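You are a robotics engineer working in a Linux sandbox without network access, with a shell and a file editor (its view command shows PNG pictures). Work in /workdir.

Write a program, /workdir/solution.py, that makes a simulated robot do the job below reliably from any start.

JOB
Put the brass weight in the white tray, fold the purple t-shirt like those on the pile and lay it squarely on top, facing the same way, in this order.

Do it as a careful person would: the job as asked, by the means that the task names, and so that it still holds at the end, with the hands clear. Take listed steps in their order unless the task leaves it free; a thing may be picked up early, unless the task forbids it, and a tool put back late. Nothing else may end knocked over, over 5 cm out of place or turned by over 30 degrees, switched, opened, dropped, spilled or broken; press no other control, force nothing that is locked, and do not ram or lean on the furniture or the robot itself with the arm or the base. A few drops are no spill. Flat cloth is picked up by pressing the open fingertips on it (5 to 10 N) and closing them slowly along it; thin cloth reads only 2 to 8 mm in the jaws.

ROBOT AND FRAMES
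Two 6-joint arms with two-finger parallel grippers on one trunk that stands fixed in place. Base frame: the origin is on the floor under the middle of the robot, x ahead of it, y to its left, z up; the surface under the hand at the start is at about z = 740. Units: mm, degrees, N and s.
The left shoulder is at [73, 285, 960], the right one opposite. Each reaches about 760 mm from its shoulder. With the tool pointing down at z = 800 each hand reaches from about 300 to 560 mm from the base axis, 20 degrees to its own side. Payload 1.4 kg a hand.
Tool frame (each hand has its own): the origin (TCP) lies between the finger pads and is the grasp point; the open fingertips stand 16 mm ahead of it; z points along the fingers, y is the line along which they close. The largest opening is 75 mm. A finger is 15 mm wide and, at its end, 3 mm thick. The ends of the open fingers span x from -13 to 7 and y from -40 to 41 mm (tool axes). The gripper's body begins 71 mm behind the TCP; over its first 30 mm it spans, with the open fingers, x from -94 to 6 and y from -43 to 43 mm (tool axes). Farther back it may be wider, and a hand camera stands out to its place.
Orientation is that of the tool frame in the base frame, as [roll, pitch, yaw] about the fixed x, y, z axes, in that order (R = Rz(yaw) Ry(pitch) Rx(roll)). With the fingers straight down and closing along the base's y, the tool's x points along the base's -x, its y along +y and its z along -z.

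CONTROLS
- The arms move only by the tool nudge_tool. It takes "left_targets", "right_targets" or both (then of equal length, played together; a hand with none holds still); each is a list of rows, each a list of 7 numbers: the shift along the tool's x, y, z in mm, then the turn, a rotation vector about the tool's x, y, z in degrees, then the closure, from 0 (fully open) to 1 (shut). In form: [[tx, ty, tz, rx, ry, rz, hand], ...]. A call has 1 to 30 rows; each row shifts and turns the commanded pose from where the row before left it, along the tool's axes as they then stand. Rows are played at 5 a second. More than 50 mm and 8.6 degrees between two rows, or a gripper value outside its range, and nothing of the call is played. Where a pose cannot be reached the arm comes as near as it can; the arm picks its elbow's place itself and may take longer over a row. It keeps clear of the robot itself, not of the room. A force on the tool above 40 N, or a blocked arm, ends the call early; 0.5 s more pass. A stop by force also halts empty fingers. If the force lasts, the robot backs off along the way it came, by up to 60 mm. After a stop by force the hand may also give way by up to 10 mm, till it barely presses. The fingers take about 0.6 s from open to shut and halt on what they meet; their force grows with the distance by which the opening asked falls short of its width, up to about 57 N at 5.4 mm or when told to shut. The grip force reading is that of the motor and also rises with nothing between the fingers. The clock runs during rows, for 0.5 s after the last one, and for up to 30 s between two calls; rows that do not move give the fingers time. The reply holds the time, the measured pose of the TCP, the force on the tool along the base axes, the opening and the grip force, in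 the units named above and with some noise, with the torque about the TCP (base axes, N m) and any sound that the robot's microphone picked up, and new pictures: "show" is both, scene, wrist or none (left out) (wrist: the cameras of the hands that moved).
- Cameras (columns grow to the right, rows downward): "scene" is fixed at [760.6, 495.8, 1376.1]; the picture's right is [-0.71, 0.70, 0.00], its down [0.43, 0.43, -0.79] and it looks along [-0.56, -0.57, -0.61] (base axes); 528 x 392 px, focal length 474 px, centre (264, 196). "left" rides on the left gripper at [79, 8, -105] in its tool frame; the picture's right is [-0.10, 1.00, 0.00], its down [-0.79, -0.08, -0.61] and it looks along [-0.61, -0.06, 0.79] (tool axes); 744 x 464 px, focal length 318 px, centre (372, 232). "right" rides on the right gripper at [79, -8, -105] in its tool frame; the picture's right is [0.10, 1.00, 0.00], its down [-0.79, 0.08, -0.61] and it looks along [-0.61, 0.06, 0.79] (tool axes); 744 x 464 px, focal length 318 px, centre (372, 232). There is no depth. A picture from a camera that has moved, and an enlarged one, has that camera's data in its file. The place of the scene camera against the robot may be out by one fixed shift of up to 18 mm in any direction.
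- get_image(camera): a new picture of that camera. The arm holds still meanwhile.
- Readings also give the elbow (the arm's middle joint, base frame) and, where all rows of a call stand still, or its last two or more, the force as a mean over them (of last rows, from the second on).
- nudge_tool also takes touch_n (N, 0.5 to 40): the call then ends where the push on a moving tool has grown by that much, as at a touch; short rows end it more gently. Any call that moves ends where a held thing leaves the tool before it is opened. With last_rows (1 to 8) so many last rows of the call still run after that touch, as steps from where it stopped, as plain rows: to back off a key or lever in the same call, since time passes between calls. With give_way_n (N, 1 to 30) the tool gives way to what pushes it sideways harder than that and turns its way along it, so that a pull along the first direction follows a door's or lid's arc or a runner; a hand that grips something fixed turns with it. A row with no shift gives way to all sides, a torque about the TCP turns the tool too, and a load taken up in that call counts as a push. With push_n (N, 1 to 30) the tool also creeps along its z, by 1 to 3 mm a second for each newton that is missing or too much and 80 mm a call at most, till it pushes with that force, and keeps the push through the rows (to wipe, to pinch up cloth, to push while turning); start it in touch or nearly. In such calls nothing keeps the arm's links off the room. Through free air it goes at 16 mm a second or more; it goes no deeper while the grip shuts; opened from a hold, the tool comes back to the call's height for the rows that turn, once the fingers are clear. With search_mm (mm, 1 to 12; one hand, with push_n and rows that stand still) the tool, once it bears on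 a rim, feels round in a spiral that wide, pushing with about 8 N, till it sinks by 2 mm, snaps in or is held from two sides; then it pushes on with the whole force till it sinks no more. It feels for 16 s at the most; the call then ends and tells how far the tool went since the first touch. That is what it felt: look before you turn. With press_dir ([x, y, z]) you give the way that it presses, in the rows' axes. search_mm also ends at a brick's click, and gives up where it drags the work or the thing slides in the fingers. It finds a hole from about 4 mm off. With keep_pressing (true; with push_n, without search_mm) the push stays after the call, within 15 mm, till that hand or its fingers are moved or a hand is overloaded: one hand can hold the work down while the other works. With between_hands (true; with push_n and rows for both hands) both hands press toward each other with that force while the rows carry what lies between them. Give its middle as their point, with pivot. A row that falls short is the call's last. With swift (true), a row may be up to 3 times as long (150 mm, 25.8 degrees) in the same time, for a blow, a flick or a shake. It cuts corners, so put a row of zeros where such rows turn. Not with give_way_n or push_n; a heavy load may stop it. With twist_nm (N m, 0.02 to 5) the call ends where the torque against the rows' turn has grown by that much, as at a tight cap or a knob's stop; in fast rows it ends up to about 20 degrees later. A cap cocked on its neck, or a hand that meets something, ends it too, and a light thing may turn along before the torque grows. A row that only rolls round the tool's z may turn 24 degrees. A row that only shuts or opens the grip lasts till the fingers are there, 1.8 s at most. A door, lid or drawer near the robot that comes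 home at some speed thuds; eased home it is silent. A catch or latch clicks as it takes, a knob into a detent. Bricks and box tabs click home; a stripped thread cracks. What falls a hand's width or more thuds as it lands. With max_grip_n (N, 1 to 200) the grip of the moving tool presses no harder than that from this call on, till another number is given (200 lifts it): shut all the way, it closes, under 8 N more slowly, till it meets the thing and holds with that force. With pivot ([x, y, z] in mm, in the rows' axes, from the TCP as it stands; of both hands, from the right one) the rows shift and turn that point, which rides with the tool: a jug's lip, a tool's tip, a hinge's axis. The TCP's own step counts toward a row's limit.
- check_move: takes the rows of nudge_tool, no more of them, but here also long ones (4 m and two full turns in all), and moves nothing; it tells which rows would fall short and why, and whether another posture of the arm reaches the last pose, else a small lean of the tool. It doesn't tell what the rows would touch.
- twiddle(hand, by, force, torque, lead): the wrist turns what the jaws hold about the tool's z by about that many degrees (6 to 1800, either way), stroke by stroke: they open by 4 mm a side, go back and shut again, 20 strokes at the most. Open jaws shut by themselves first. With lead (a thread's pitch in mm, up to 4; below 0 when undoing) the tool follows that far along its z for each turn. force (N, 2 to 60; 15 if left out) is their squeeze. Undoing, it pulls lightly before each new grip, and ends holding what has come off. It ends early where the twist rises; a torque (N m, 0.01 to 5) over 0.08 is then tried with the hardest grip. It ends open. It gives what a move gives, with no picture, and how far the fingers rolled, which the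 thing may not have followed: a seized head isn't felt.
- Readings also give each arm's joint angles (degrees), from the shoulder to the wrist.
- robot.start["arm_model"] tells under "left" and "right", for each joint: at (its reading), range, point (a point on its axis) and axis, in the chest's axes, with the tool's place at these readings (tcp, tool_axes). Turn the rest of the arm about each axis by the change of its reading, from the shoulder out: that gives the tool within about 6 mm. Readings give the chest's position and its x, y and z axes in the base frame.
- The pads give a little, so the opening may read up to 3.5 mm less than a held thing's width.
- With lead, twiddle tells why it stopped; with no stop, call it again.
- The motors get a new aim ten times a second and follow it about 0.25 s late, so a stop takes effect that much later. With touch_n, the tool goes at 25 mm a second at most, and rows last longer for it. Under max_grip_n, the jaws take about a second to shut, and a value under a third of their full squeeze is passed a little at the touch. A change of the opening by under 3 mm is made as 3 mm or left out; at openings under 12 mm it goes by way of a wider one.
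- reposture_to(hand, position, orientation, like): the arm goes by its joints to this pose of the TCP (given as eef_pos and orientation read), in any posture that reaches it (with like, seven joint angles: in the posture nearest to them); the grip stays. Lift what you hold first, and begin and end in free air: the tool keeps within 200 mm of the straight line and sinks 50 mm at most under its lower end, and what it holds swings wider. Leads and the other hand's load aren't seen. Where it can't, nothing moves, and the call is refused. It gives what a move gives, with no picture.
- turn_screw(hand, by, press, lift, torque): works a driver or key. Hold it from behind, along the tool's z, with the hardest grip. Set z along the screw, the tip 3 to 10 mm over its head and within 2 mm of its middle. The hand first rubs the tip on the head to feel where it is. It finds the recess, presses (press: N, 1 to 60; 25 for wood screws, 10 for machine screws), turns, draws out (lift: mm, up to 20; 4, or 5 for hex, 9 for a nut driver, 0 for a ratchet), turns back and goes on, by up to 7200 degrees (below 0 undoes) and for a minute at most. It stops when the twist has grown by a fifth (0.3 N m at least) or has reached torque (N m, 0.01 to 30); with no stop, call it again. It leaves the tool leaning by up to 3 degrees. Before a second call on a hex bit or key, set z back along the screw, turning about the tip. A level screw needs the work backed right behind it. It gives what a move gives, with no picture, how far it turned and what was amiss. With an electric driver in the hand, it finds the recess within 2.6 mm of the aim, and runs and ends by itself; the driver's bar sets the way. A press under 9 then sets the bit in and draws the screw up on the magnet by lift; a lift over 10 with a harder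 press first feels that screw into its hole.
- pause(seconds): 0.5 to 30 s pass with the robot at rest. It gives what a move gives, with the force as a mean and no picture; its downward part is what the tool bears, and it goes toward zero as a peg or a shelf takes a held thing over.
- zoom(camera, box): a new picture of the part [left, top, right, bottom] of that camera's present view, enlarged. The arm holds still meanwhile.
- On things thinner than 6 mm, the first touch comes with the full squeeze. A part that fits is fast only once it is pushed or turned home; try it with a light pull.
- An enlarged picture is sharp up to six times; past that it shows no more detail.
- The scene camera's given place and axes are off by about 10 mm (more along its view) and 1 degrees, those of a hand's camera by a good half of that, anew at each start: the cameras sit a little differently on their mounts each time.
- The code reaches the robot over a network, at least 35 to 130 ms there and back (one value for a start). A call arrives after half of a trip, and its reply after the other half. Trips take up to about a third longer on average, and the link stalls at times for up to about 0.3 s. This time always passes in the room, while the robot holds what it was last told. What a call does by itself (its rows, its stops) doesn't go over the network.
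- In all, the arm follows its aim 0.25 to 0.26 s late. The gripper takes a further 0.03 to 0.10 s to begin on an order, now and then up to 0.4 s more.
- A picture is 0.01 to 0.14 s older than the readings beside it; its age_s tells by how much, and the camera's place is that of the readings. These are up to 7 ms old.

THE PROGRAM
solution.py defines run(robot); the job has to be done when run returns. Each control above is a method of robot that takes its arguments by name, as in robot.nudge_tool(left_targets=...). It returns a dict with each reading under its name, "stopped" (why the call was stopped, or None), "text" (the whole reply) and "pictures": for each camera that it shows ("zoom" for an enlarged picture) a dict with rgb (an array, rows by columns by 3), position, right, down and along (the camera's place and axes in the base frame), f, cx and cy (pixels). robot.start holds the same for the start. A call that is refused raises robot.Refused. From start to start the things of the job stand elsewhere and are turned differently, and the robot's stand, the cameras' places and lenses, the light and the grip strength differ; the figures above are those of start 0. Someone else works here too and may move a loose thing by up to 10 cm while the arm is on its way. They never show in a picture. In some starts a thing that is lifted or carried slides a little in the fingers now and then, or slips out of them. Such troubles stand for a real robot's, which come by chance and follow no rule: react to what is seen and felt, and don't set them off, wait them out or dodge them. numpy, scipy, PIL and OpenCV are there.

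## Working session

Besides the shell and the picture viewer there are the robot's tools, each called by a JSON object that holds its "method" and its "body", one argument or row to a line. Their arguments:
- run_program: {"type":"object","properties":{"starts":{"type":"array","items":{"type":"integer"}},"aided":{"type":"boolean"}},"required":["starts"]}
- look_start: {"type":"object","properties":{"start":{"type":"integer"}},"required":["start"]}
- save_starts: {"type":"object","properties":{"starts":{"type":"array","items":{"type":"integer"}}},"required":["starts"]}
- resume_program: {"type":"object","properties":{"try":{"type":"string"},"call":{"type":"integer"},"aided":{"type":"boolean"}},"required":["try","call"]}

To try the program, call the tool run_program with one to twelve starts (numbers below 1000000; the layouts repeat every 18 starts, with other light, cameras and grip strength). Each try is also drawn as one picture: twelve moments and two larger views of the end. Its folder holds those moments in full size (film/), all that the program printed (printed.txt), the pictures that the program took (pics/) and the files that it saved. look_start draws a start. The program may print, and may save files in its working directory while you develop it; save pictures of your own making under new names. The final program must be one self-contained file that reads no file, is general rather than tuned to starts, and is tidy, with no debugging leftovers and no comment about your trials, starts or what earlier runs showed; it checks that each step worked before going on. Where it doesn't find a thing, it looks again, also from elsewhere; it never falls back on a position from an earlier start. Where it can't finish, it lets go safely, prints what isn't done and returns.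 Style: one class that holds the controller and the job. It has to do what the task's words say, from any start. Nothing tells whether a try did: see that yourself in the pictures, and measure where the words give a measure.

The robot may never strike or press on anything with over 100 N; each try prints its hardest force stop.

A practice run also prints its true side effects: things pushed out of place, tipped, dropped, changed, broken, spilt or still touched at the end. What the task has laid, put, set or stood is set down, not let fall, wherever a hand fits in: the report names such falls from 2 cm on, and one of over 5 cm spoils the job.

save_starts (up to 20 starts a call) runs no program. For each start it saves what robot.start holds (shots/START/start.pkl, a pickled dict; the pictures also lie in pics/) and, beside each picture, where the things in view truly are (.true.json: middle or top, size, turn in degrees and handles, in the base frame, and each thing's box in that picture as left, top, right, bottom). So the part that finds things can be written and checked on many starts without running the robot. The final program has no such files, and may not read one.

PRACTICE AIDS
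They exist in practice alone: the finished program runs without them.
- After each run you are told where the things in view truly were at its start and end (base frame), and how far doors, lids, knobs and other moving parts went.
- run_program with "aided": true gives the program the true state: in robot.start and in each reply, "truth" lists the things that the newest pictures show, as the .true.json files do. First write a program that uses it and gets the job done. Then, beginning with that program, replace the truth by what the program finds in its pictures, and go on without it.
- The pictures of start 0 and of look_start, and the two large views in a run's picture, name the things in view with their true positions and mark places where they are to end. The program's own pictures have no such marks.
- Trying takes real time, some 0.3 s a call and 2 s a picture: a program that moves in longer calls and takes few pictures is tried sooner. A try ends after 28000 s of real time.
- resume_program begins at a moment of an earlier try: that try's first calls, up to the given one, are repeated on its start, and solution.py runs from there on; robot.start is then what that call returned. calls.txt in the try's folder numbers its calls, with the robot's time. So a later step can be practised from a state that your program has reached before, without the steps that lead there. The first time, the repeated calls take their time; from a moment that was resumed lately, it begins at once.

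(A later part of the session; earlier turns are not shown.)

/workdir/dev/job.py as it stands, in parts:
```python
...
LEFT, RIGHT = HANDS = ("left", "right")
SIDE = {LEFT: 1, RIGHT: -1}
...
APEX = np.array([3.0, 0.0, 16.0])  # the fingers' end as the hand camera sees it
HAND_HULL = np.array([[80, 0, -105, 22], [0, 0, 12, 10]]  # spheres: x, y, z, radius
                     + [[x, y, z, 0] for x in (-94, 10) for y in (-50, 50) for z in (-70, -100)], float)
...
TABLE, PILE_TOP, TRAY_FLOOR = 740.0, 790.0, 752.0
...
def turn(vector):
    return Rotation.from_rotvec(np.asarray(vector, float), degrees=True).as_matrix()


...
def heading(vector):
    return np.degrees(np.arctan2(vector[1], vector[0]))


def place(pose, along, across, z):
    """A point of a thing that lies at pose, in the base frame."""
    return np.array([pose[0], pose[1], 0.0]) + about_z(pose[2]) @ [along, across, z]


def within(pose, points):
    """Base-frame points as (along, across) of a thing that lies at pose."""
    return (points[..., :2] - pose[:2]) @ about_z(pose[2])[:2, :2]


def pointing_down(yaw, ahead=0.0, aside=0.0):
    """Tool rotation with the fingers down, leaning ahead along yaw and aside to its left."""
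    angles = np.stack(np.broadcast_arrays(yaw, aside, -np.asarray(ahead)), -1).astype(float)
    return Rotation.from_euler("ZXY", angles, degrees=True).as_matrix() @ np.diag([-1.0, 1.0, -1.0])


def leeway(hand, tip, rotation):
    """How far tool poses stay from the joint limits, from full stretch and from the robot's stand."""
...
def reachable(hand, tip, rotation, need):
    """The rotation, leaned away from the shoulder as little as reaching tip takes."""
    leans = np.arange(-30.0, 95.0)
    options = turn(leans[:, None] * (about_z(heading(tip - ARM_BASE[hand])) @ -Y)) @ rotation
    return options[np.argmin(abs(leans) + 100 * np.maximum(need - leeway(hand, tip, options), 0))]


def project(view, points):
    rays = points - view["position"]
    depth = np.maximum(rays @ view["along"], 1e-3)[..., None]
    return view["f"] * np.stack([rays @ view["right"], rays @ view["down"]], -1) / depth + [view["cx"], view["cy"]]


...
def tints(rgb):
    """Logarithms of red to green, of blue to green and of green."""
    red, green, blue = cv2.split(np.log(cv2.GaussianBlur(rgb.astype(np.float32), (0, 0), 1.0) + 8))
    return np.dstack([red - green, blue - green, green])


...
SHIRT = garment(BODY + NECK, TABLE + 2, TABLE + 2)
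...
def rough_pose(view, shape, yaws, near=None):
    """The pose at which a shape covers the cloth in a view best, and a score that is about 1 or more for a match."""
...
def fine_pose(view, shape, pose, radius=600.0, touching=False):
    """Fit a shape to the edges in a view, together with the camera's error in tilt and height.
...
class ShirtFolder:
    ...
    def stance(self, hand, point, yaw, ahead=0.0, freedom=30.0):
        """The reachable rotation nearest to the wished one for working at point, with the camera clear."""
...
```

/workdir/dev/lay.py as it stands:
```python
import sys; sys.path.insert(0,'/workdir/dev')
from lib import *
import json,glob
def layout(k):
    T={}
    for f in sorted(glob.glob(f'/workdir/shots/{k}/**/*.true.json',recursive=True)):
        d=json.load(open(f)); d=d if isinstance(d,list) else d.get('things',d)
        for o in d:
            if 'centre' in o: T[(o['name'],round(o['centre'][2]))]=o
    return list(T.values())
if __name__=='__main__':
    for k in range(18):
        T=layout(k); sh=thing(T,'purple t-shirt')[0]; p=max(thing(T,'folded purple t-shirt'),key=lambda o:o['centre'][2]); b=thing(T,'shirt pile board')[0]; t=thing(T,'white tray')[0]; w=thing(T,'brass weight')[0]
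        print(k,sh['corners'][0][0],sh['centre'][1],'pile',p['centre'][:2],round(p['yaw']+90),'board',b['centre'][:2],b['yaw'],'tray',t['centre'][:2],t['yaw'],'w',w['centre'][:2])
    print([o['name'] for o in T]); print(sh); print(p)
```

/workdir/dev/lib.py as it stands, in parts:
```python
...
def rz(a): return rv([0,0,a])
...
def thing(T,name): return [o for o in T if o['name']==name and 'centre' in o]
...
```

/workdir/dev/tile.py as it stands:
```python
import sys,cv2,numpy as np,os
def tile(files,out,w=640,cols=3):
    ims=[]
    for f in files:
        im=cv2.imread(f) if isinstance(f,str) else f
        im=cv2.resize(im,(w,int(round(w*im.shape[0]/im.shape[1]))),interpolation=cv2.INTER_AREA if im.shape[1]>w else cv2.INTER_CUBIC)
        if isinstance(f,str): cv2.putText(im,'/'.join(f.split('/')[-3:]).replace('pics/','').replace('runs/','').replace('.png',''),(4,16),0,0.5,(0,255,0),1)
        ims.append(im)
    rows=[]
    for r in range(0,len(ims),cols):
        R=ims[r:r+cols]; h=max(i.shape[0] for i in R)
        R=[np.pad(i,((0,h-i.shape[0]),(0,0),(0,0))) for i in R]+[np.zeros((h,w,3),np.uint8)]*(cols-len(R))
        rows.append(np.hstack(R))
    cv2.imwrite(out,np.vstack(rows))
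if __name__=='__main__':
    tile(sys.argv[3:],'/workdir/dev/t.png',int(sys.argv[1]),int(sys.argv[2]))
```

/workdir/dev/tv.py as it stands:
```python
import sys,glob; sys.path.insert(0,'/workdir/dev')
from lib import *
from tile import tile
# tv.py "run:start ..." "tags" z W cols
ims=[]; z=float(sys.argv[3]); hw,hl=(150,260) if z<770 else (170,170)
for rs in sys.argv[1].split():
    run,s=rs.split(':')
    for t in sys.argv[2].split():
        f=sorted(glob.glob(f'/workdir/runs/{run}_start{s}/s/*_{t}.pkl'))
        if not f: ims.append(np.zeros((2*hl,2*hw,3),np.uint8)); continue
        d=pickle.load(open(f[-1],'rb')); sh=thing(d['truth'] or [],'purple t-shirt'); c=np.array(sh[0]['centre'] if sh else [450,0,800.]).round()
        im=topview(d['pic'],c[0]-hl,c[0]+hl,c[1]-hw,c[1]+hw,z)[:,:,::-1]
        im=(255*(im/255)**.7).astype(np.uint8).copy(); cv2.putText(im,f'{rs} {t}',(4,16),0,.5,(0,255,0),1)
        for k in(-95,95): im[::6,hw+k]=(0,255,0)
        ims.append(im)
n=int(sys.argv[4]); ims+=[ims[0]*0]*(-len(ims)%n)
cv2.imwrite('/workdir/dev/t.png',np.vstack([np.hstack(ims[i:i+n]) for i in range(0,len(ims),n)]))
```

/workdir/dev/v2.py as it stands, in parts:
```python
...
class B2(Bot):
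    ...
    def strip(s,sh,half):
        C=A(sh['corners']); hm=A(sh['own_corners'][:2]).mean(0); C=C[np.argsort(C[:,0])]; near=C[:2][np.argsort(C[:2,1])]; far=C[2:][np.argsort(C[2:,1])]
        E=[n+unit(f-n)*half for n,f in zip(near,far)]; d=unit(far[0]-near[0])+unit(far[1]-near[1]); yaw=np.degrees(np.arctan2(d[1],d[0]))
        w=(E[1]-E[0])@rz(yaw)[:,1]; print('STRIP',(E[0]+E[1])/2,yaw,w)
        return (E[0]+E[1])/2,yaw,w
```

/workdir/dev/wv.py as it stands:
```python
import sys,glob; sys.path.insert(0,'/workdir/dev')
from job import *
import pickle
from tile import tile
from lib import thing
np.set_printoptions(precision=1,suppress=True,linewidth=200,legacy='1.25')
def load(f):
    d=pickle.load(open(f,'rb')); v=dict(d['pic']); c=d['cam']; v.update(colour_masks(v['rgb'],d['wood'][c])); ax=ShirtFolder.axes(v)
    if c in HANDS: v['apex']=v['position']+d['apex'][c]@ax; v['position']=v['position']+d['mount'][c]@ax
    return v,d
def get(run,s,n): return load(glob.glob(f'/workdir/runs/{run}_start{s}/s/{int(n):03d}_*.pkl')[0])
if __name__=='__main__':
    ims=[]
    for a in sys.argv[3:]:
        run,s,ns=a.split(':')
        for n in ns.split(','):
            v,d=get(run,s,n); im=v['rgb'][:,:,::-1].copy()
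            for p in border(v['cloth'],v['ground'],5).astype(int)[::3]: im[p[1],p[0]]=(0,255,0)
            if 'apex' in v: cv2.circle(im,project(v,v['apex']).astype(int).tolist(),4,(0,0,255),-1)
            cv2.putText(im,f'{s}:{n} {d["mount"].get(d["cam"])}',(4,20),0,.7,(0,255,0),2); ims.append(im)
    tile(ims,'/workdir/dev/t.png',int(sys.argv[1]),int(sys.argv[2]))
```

View /workdir/dev/t.png

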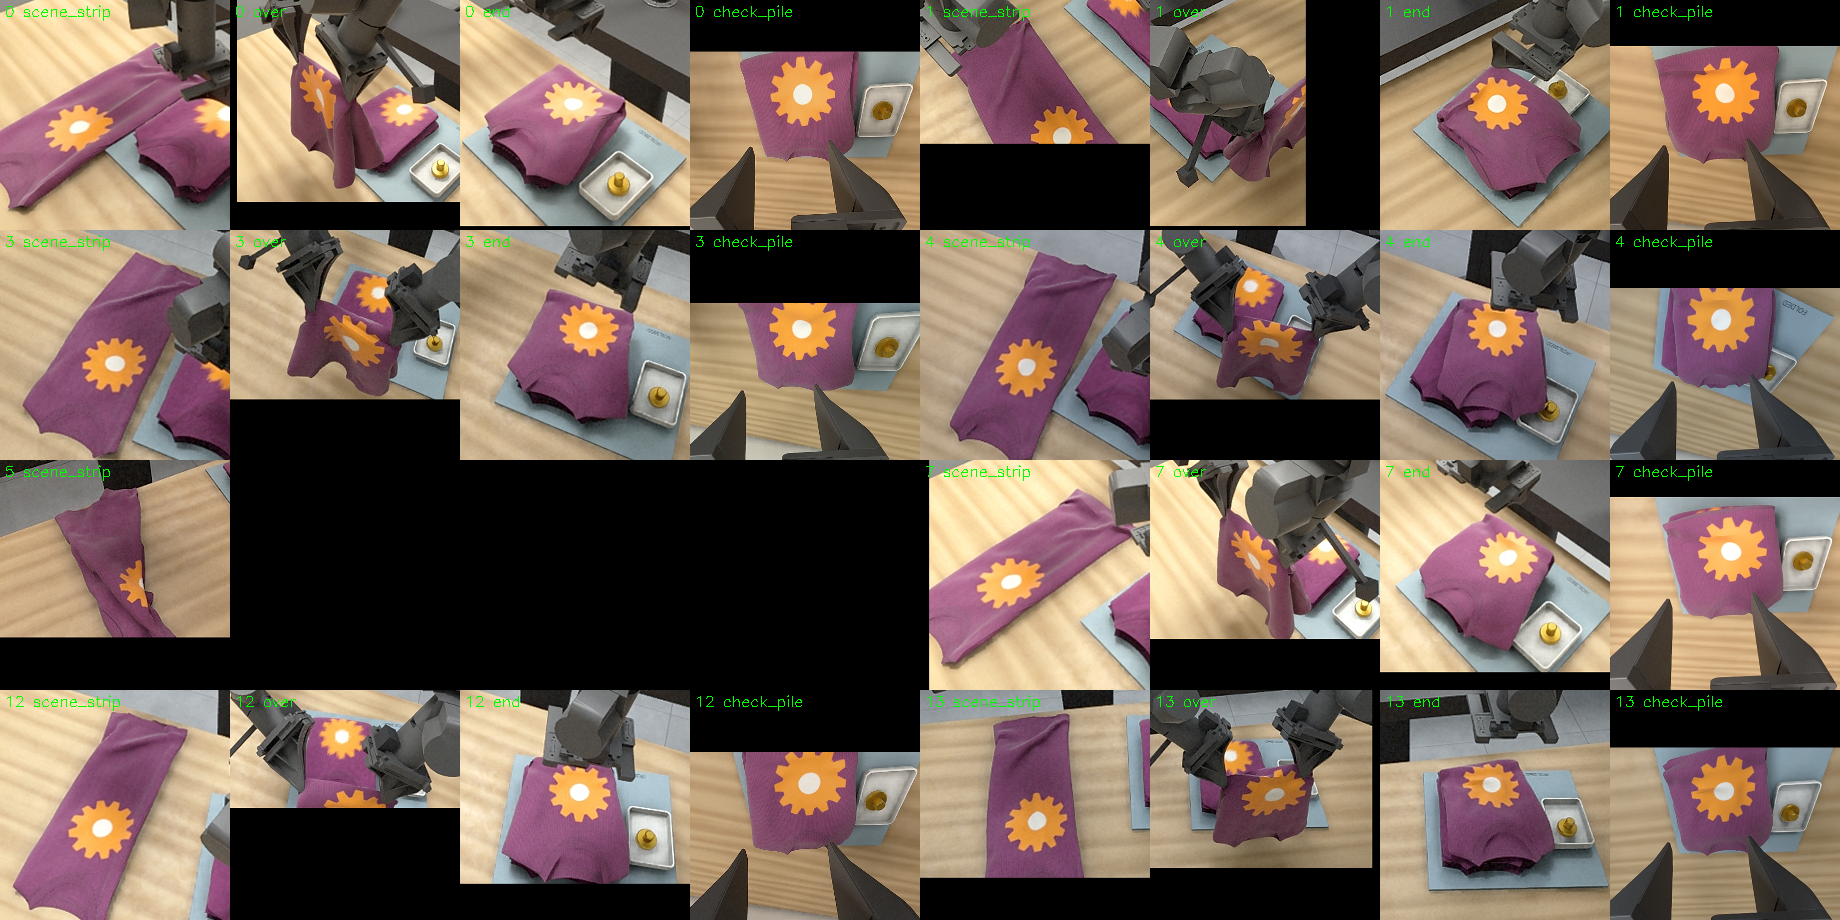

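```bash
cd /workdir; grep -E "NOTE weight|grasp_w|find_shirt|^press|hem" runs/016_start3/log.txt | cut -c1-120 | awk 'NR<14 || /find_shirt|hem/' ; grep -c grasp_w runs/016_start*/log.txt; grep -B3 -A1 "NOTE shoulder" runs/016_start5/log.txt | cut -c1-150 | head -20; for s in 0 3 4 5 12 13; do echo $s $(ls runs/016_start$s/s/*.png | sed 's/.*\///; s/.png//; s/_left_/L/; s/_right_/R/; s/_scene_/S/' | cut -c2-7| tail -n +5| grep -v S | tail -32); done
```

```text
grasp_weight t=8 n=11 gap=152 | l [ 311 -179  822] d=[ 2  0 12] tilt=20 F=[ 0 -2  2] w=60.1 g=0
grasp_weight t=10 n=2 gap=142 | l [ 295 -191  817] d=[2 0 7] tilt=17 F=[ 0 -1  0] w=60.1 g=0
grasp_weight t=11 n=4 gap=136 | l [ 294 -191  765] d=[ 3 -4 13] tilt=17 F=[-1  1  2] w=60.1 g=0
NOTE weight [-5.2  2.3 -0. ]
grasp_weight t=12 n=1 gap=135 | l [ 290 -185  755] d=[4 0 3] tilt=16 F=[ 5 -7  2] w=60.1 g=0
NOTE weight [  5.1 -20.3  -0. ]
grasp_weight t=13 n=3 gap=126 | l [ 295 -206  757] d=[ 4 -1  5] tilt=18 F=[-5 10  0] w=60.1 g=0
NOTE weight [-4.3  9.7 -0. ]
grasp_weight t=15 n=2 gap=130 | l [ 295 -205  756] d=[  8 -10   4] tilt=20 F=[  6 -10   0] w=60.1 g=0
grasp_weight t=16 n=2 gap=130 | l [ 288 -205  755] d=[  1 -10   3] tilt=19 F=[ 1 -4  0] w=0.0 g=40
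grasp_weight t=20 n=3 gap=134 | l [ 283 -185  806] d=[-1  1 -4] tilt=18 F=[  4 -10   0] w=59.7 g=0
grasp_weight t=22 n=4 gap=136 | l [ 287 -191  762] d=[ 1 -3 10] tilt=19 F=[ 1 -3  1] w=59.7 g=0
NOTE weight [-3.4  1.7 -0. ]
find_shirt   t=72 n=15 gap=116 | l [ 330 -267  857] d=[-3 -1  7] tilt=38 F=[ 2 -6  1] w=13.9 g=0
find_shirt   t=74 n=3 gap=115 | l [ 318 -280  773] d=[-3  5  3] tilt=37 F=[-2  5  2] w=20.1 g=0
find_shirt   t=77 n=5 gap=125 | l [ 319 -266  762] d=[  8 -30  31] tilt=44 F=[ 1 -6  3] w=20.1 g=0
find_shirt   t=82 n=14 gap=104 | l [ 342 -288  859] d=[ 7 -3  9] tilt=42 F=[ 3 -6  0] w=13.9 g=0
find_shirt   t=84 n=3 gap=109 | l [ 319 -270  778] d=[ 6 -1  8] tilt=33 F=[0 1 2] w=20.1 g=0
find_shirt   t=87 n=5 gap=125 | l [ 315 -250  761] d=[  9 -31  30] tilt=39 F=[ 1 -6  4] w=20.1 g=0
find_shirt   t=92 n=13 gap=113 | l [ 329 -269  857] d=[1 0 7] tilt=38 F=[-1  0  1] w=13.9 g=0
NOTE hem 27.0
NOTE hem 32.5
NOTE hem 32.5
NOTE hem 32.0
NOTE hem 32.0
runs/016_start0/log.txt:4
runs/016_start1/log.txt:4
runs/016_start12/log.txt:3
runs/016_start13/log.txt:7
runs/016_start3/log.txt:28
runs/016_start4/log.txt:8
runs/016_start5/log.txt:4
runs/016_start7/log.txt:5
  look 18 right
pinch        t=42 n=5 gap=109 | r [ 643 -155  787] d=[ 9  6 19] tilt=30 F=[0 1 2] w=33.8 g=0
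  look 19 right
NOTE shoulder [460.1 188.7] (array([202.2,  80. , -50.5,  29.1,   4.8,  73.3]), 389, 0)
press        t=45 n=12 gap=140 | r [ 538 -182  759] d=[14  8 28] tilt=31 F=[-1  0  9] w=33.8 g=0
  look 20 right
NOTE shoulder [363.4 -32.8] (array([ 182.2, -100.2,   -7.8,   -4.2,    2.3,   -0.1]), 172, 293)
pinch        t=49 n=6 gap=145 | r [ 541 -181  759] d=[16  9 28] tilt=32 F=[-2  0  8] w=2.6 g=55
0 05Lwor 06Lput 07Lput 08Lgra 09Lgra 10Lgra 11Lput 12Lput 13Rfin 14Lfin 15Lpin 16Lpin 17Rtak 18Rtak 19Rpin 20Rpin 21Rpin 22Rpin 23Rpin 27Lmea 28Rmea 29Lpin 30Rpin 31Lpin 32Rpin 33Rpin 37Lche
3 39Lgra 40Lgra 41Lput 42Lput 44Lput 45Lgra 46Lgra 47Lput 48Lput 49Rfin 50Lfin 51Lfin 52Lfin 53Lpin 54Lpin 55Lpin 56Lpin 57Lpin 58Rtak 59Rtak 60Rpin 61Rpin 65Lmea 66Rmea 67Lpin 68Rpin 69Lpin 70Rpin 71Lpin 72Lpin 73Lpin 77Lche
4 09Lgra 10Lgra 11Lput 12Lput 14Lput 16Lgra 17Lgra 18Lgra 19Lput 20Lput 21Lput 23Lput 24Rfin 25Lfin 26Lfin 27Lpin 28Lpin 29Lpin 30Rtak 31Rtak 32Rpin 33Rpin 37Lmea 38Rmea 39Lpin 40Rpin 41Lpin 42Rpin 43Rpin 44Rpin 45Rpin 49Lche
5 05Lwor 06Lput 07Lput 08Lgra 09Lgra 10Lgra 11Lput 12Lput 13Rfin 14Lfin 15Lpin 16Lpin 17Rtak 18Rtak 19Rpin 20Rpin 24Lmea 25Rmea 26Lpin 27Rpin 28Lpin 29Rpin 30Lpin 31Rpin 32Lpin 33Rpin 34Rpin 35Lpin 36Lpin 37Lpin 38Lpin 39Lpin
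12 05Lwor 06Lput 07Lput 08Lgra 09Lgra 10Lput 11Lput 12Rfin 13Lfin 14Lpin 15Lpin 16Rtak 17Rtak 18Rpin 19Rpin 23Lmea 24Rmea 25Lpin 26Rpin 27Lpin 28Rpin 29Lpin 30Rpin 31Lpin 32Lpin 36Lche
13 05Lwor 06Lput 07Lput 08Lgra 09Lgra 10Lgra 11Lgra 12Lgra 13Lput 14Lput 15Rfin 16Lfin 17Lpin 18Lpin 19Rtak 20Rtak 21Rpin 22Rpin 26Lmea 27Rmea 28Lpin 29Rpin 30Lpin 31Rpin 32Lpin 33Rpin 34Lpin 35Rpin 36Lpin 37Rpin 41Lche
```

```bash
cd /workdir; python dev/wv.py 470 4 016:3:10,11,12,67,69 016:0:29,31,23 016:4:39,41 016:5:17,18,19 016:13:30,32,36; grep -h "NOTE weight" runs/016_start*/log.txt | cut -c12- | tr '\n' ' '
```

```text
 [-2.1  0.2 -0. ]  [-2.2 -1.  -0. ]  [-0.1  2.3 -0. ]  [-6.   6.4 -0. ]  [  5.2 -11.9  -0. ]  [-4.  8. -0.]  [-5.2  2.3 -0. ]  [  5.1 -20.3  -0. ]  [-4.3  9.7 -0. ]  [-3.4  1.7 -0. ]  [-4.4  0.4 -0. ]  [ 0.7 -5.9 -0. ]  [ 1.7 -9.6 -0. ]  [-6.1  5.4 -0. ]  [ 0.3 -6.  -0. ]  [ 0.7 -9.8 -0. ]  [-5.6  6.1 -0. ]  [-4.  -1.4 -0. ]  [ 0.2  1.3 -0. ]  [-0.4  4.3 -0. ]  [-2.6 -2.7 -0. ]  [-0.5 -6.5 -0. ]  [ 5.4 -7.4 -0. ]  [-1.7  3.6 -0. ] 
```

View /workdir/dev/t.png

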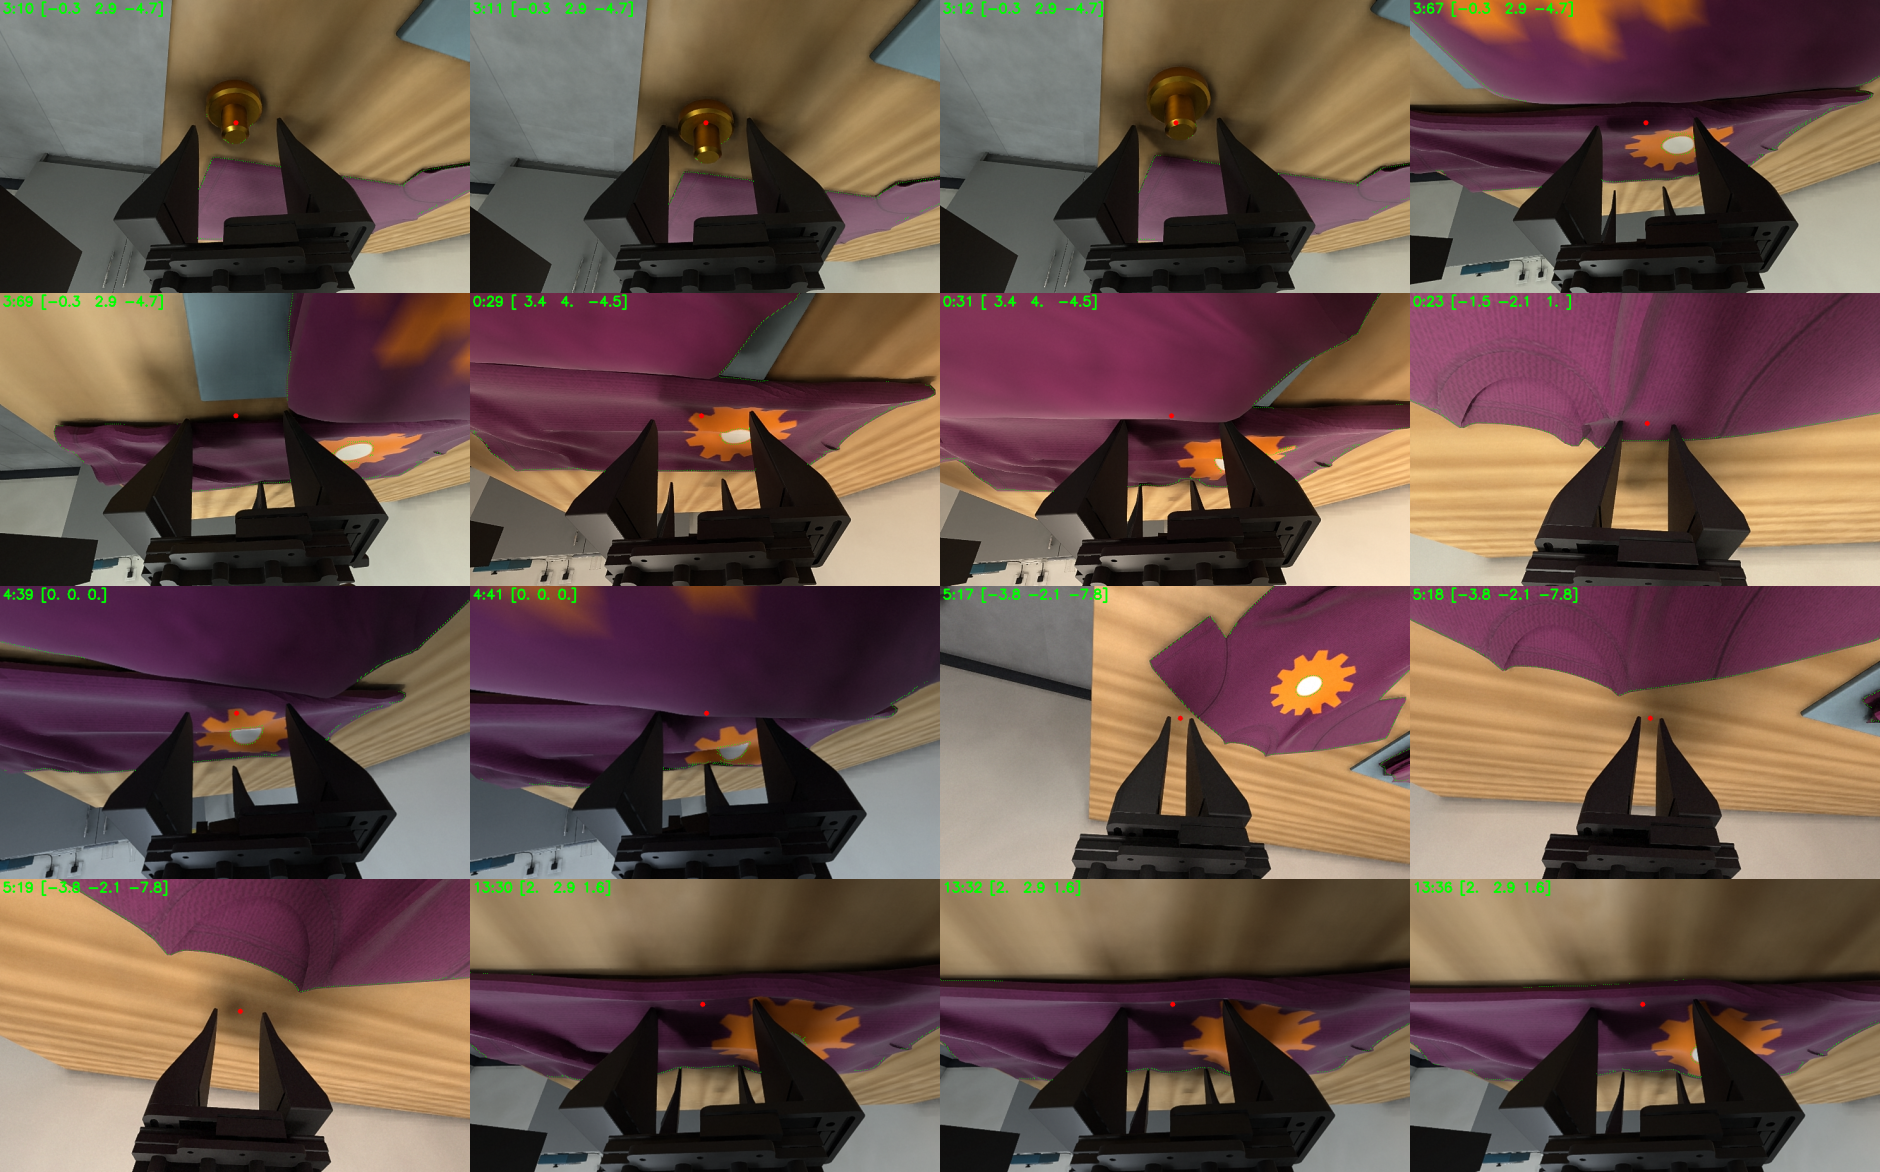

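```bash
cd /workdir; python dev/tv.py "016:0 016:1 016:3 016:7 016:12 016:13" "end check_pile" 805 6; python - <<'E'
import sys,re; sys.path.insert(0,'/workdir/dev')
from lay import *
for k in (0,1,3,7,12,13):
    txt=open(f'/workdir/runs/016_start{k}/log.txt').read(); pile=max(thing(layout(k),'folded purple t-shirt'),key=lambda o:o['centre'][2])
    f=lambda p:np.round((np.array(p)-np.array(pile['centre'])*[1,1,0]-[0,0,790])@rz(pile['yaw']+90)).astype(int).tolist()
    s=eval(re.findall(r'LOOK over (\{.*\})',txt)[0]); m=re.findall(r'NOTE pile \[(.*?)\] \[(.*?)\]',txt)[0]
    e=[]
    for a in m:
        p=np.array(a.split(),float); e.append(f(np.r_[p[:2],0]+rz(p[2])@[340,0,790])[:2]+[round(float(p[2]-pile['yaw']-90),1)])
    l=re.findall(r'\nlay_on_pile.*',txt)
    print(k,'pile est',e,'over',f(s['corners']),'neck',f(s['neck']),'hands',[f(np.array(x.split(),float)) for i in(1,2) for x in re.findall(r'[lr] \[(.*?)\]',l[i])], re.findall(r'NOTE strip.*?\[(.*?)\]',txt)[0].split(',')[2])
E
```

```text
0 pile est [[4, 7, -0.7], [5, 7, -0.4]] over [[116, 113, 51], [142, -93, 218], [196, -94, 44], [206, 95, 38]] neck [174, 10, 23] hands [[150, 84, 219], [152, -72, 220], [-90, 84, 28], [-89, -68, 29]]    11.3
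1 pile est [[6, 5, -2.3], [5, 3, -2.9]] over [[124, 107, 49], [143, -111, 64], [195, -101, 63], [210, 106, 37]] neck [193, -1, 17] hands [[155, 82, 219], [146, -88, 215], [-85, 97, 29], [-90, -75, 27]]     6.2
3 pile est [[5, -1, 2.6], [9, 0, 2.2]] over [[133, 97, 41], [138, -87, 227], [238, -100, 85], [181, 99, 22]] neck [170, -34, 36] hands [[149, 80, 214], [153, -72, 220], [-92, 68, 27], [-87, -79, 25]]     8.1
7 pile est [[5, 10, 0.7], [4, 13, 0.6]] over [[115, 116, 46], [119, -71, 32], [215, -71, 46], [195, 123, 32]] neck [174, 16, 20] hands [[151, 97, 218], [154, -73, 223], [-92, 94, 29], [-91, -71, 28]]     6.4
12 pile est [[4, -1, -0.7], [6, -7, -1.0]] over [[125, 89, 40], [140, -79, 221], [236, -106, 62], [207, 91, 34]] neck [190, -4, 19] hands [[151, 67, 220], [149, -78, 218], [-86, 72, 29], [-91, -68, 28]]     1.1
13 pile est [[5, 2, 2.0], [4, 3, 2.3]] over [[128, -62, 23], [200, -80, 44], [178, 124, 39], [123, 108, 40]] neck [190, 19, 26] hands [[150, 78, 220], [153, -65, 213], [-94, 71, 28], [-86, -70, 29]]     2.6
```

View /workdir/dev/t.png

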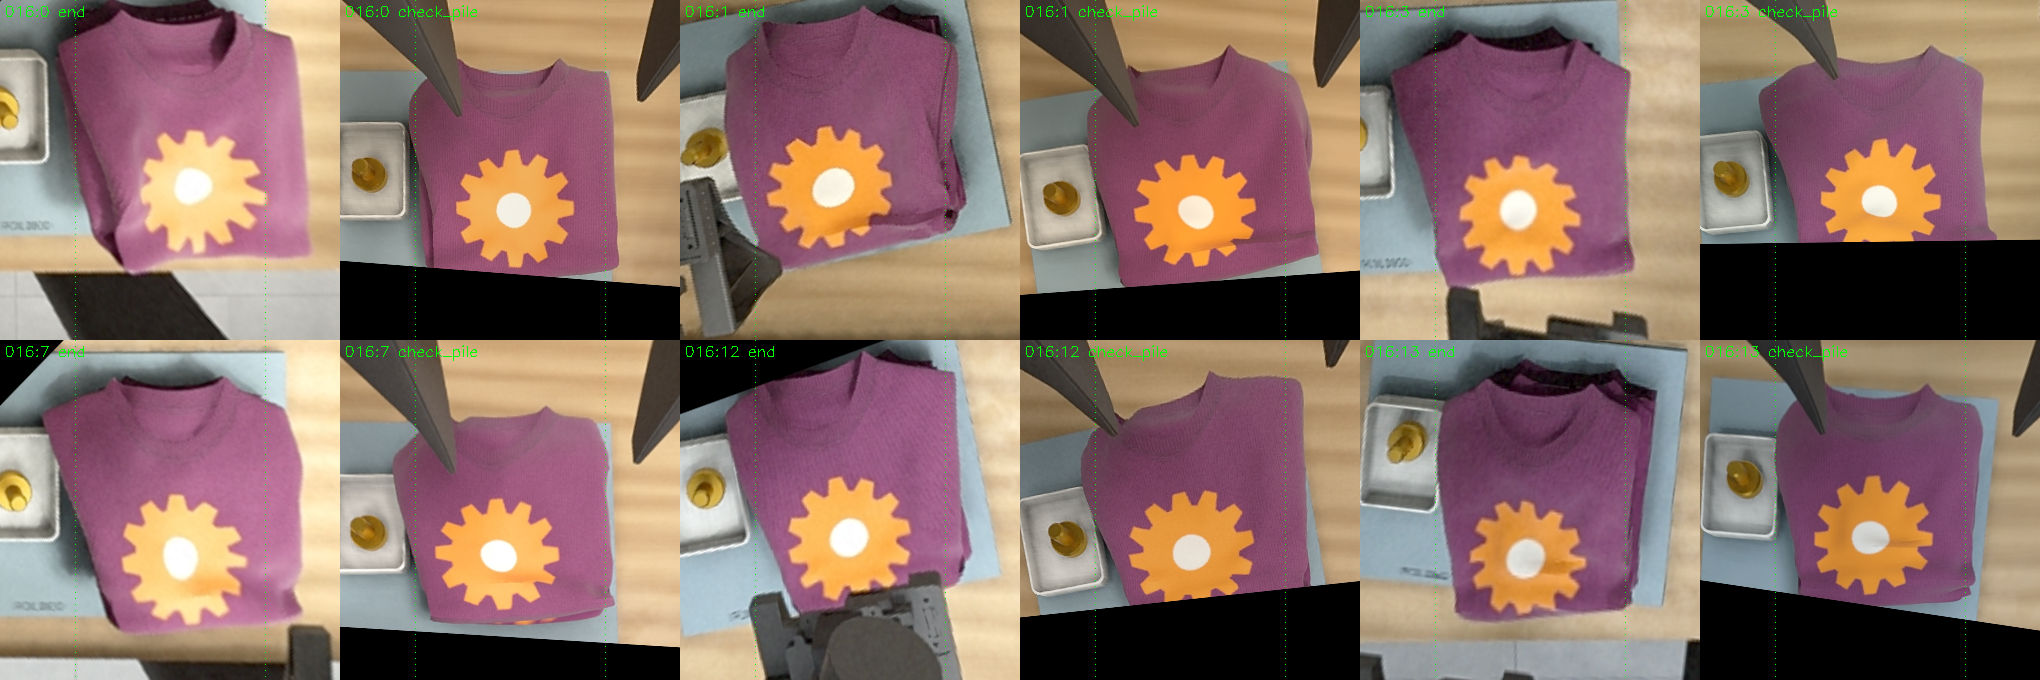

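```bash
cd /workdir; cat > dev/t6.py <<'E'
import sys,time; sys.path.insert(0,'/workdir/dev')
from lay import layout,thing,pickle
from job import *
import types,v2
st=pickle.load(open(f'/workdir/shots/0/start.pkl','rb'))
f=ShirtFolder(types.SimpleNamespace(start=st))
for k in (0,1,3,4,6,11,14,15,16,13):
    T=layout(k); sh=thing(T,'purple t-shirt')[0]; pl=max(thing(T,'folded purple t-shirt'),key=lambda o:o['centre'][2])
    yaw=pl['yaw']+90; f.pile=np.r_[place([*pl['centre'][:2],yaw],-340,0,0)[:2],yaw]; xh=sh['corners'][0][0]
    out=[]
    for xmin,back,marg,sy in((260,50,117,0),(260,50,140,0),(225,65,140,0),(225,65,140,-6),(225,65,160,0)):
        pe=min(place(f.pile,a,-marg,0)[1] for a in(226,455))
        x0=np.clip(xh-back,xmin,305)
        strip=np.r_[place([x0+215,min(pe,-45)-90,sy],-215,0,0)[:2],sy]
        G={}
        for h,lean in((LEFT,22),(RIGHT,38)):
            p=place(strip,215,60*SIDE[h],TABLE); R=f.stance(h,p-8*SIDE[h]*Y,sy-85*SIDE[h],lean,12); G[h]=(p,R)
        p,R=G[LEFT]; cam=p+R@(HAND_HULL[0,:3]-APEX); w=within(f.pile,cam)-[340,0]
        hy=heading([xh+25-60,sh['centre'][1]+75-300]); gs=[]
        for back_,share,rise,lean in((0,1,182,55),(.5,1,100,66),(1,1,0,68),(.5,.5,0,49),(0,0,0,30)):
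            tl=place(strip,25,75-back_*175,756+share*134+rise); Rl=reachable(LEFT,tl,turn(-lean*X)@pointing_down(max(hy,np.interp(lean,[0,70],[hy,-25])),8),5)
            tr=place(strip,408,95-back_*215,756+share*174+rise); Rr=reachable(RIGHT,tr,pointing_down(12,0,20*back_),8)
            gs.append((v2.gap((tl,Rl),(tr,Rr))[0],leeway(LEFT,tl,Rl),leeway(RIGHT,tr,Rr)))
        out.append(f"t{np.degrees(np.arccos(-R[2,2])):.0f} y{heading(-R[:,0])-sy:.0f} cam({w[0]:.0f},{w[1]:.0f},{cam[2]-790:.0f}) g{v2.gap(G[LEFT],G[RIGHT])[0]} Z{np.min(gs,0).round().astype(int)}")
    print(k,*out,sep=' | ')
E
python dev/t6.py
```

```text
0 | t24 y-85 cam(75,-34,29) g18 Z[64 13  8] | t25 y-81 cam(60,-58,27) g19 Z[55 13  9] | t22 y-85 cam(40,-59,33) g16 Z[15  5  8] | t23 y-85 cam(58,-58,31) g17 Z[43  7  8] | t24 y-80 cam(29,-77,29) g20 Z[ 6  5 10]
1 | t22 y-85 cam(33,-133,33) g16 Z[68 13  8] | t22 y-85 cam(33,-133,33) g16 Z[68 13  8] | t22 y-85 cam(-1,-125,33) g16 Z[33  5  9] | t22 y-85 cam(17,-129,33) g16 Z[56  7  9] | t22 y-85 cam(-1,-125,33) g16 Z[33  5  9]
3 | t28 y-77 cam(-68,-30,21) g25 Z[53 13  9] | t32 y-77 cam(-70,-49,12) g31 Z[46 13  9] | t28 y-82 cam(-86,-49,21) g23 Z[-2  5  8] | t30 y-77 cam(-78,-48,16) g28 Z[23  5  8] | t31 y-77 cam(-98,-68,14) g29 Z[-13   5   8]
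4 | t29 y-77 cam(-18,-40,18) g26 Z[62 51  9] | t32 y-72 cam(-27,-64,12) g33 Z[47 51  8] | t30 y-77 cam(-31,-63,16) g28 Z[54 36  8] | t32 y-77 cam(-12,-56,12) g31 Z[76 27  8] | t32 y-72 cam(-40,-85,12) g33 Z[44 36  8]
6 | t25 y-80 cam(-12,-35,27) g21 Z[59 13  8] | t26 y-76 cam(-29,-59,25) g22 Z[51 13  8] | t23 y-85 cam(-38,-57,31) g17 Z[11  5 10] | t24 y-80 cam(-30,-57,29) g20 Z[38  7  8] | t24 y-86 cam(-44,-76,29) g17 Z[-3  5  8]
11 | t27 y-77 cam(-38,-78,23) g24 Z[68 51 10] | t27 y-77 cam(-38,-78,23) g24 Z[68 51 10] | t24 y-81 cam(-42,-80,29) g18 Z[68 36  8] | t26 y-76 cam(-34,-77,25) g22 Z[94 27  8] | t24 y-81 cam(-42,-80,29) g18 Z[68 36  8]
14 | t24 y-81 cam(-10,-45,29) g18 Z[60 13 10] | t28 y-82 cam(-13,-63,21) g23 Z[53 13  9] | t24 y-85 cam(-34,-63,29) g18 Z[7 5 9] | t24 y-86 cam(-19,-65,29) g17 Z[33  7  9] | t25 y-81 cam(-51,-80,27) g19 Z[-6  5  8]
15 | t28 y-82 cam(17,-38,21) g23 Z[53 13  9] | t32 y-77 cam(3,-58,12) g31 Z[45 13  9] | t27 y-82 cam(-12,-59,23) g22 Z[-3  5  9] | t29 y-77 cam(-4,-57,18) g26 Z[22  5  8] | t31 y-82 cam(-14,-74,14) g28 Z[-12   5   9]
16 | t25 y-81 cam(79,-33,27) g19 Z[55 13  9] | t28 y-77 cam(72,-56,21) g25 Z[47 13  8] | t24 y-80 cam(52,-61,29) g20 Z[ 5  5 10] | t24 y-81 cam(67,-58,29) g18 Z[30  7  9] | t26 y-81 cam(51,-79,25) g20 Z[-9  5  9]
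13 | t22 y-85 cam(32,-133,33) g16 Z[69 13  8] | t22 y-85 cam(32,-133,33) g16 Z[69 13  8] | t22 y-85 cam(5,-136,33) g16 Z[36  5 10] | t22 y-85 cam(23,-134,33) g16 Z[63  5 10] | t22 y-85 cam(5,-136,33) g16 Z[36  5 10]
```

```bash
cd /workdir; cat > dev/t5.py <<'E'
import sys; sys.path.insert(0,'/workdir/dev')
from wv import *
ims=[]
for s,a,b in ((4,1,3),):
    v,d=get('016',s,a); w,_=get('016',s,b)
    change = tints(w["rgb"]) - tints(v["rgb"])
    change = change[..., 2] + np.maximum(change[..., :2].max(-1), 0); change -= np.median(change)
    m=~(v['cloth']|v['ground']|v['white'])
    ims+=[v['rgb'][130:300,220:520,::-1]]+[np.dstack([np.clip(c*200,0,255).astype(np.uint8)]*3)[130:300,220:520] for c in(change,m*1.,change*m)]
for s in (0,1,3,4,5,7,12,13):
    fs=sorted(glob.glob(f'/workdir/runs/016_start{s}/s/*right_take_fold_line.pkl')); v,d=load(fs[0]); w,e=load(fs[1])
    sh=thing(d['truth'],'purple t-shirt')[0]; oc=np.array(sh['own_corners']); yaw=heading(oc[3]-oc[2])-90; tp=np.r_[place([*sh['neck'][:2],yaw],-434,0,0)[:2],yaw]
    E=lambda p:None if p is None else np.r_[(place(p,412,90,0)-place(tp,412,90,0))[:2],p[2]-yaw]
    r,sc=rough_pose(v,SHIRT,range(-48,33,8)); f=fine_pose(v,SHIRT,r)[0]; c=fine_pose(w,SHIRT,f,190)[0]
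    print(s,round(yaw),E(r),round(sc,2),E(f),v['fit'][0][3:],E(c),w['fit'][0][3:])
    if s in(5,1):
      for vv,ps in((v,(r,f)),(w,(f,c))):
        im=vv['rgb'][:,:,::-1].copy()
        for p,col in zip(ps,((0,0,255),(0,255,0))): 
            o=np.array([place(p,*q,742) for q in SHIRT['outline']]); o=np.concatenate([np.linspace(a,b,30) for a,b in zip(o,np.roll(o,-1,0))])
            for q in project(vv,o): 
                if abs(q).max()<2000: cv2.circle(im,q.astype(int).tolist(),2,col,-1)
        ims.append(im)
tile(ims,'dev/t.png',450,4)
E
python dev/t5.py
```

```text
0 -21 [-20.1  12.3  13. ] 0.84 [-39.6  48.4   8.3] [ 6.7  8.  -9.2] [-6.5 15.4  9. ] [ 3.3  7.7 -8.2]
1 -7 [-9.3  3.3 -1.1] 0.86 [ 6.3 24.3 -1.9] [ 4.5 -3.1  7.9] [-21.5  24.1  -2.4] [13.9  2.5 17.9]
3 -27 [-16.2  10.3   3.5] 0.86 [-18.1  34.6   4.9] [ 2.2  2.1 -7. ] [-11.8  -6.2   7.2] [-3.7  3.7 -1. ]
4 -15 [ 9.8 -1.7 -0.9] 0.98 [-17.   23.    2.2] [ 2.7  6.1 -7.6] [10.1 -1.6  4.5] [-2.9  2.2  9.6]
5 -2 [46.3  0.5 -5.9] 1.07 [17.3  5.5 -5.1] [ 2.6  3.  22.1] [ 48.9 -81.6 -23.2] [-0.4  4.8  8.6]
7 -7 [ 6.7 13.3 -1.1] 0.97 [-42.   22.1  -1.9] [ 3.3 10.6  2.1] [-32.6 -18.1   4.5] [-10.9  15.    2.5]
12 -5 [ 5.  -3.4 -2.6] 1.04 [-6.  11.  -3.1] [3.3 3.6 0.1] [-11.1  -7.7   0.8] [-5.3  6.   0.3]
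13 -4 [-0.6  5.7  4. ] 1.06 [-28.3  23.7   0.1] [ 3.6  7.3 -2.5] [-8.9 -9.1  5.5] [-6.8  6.2  3.2]
```

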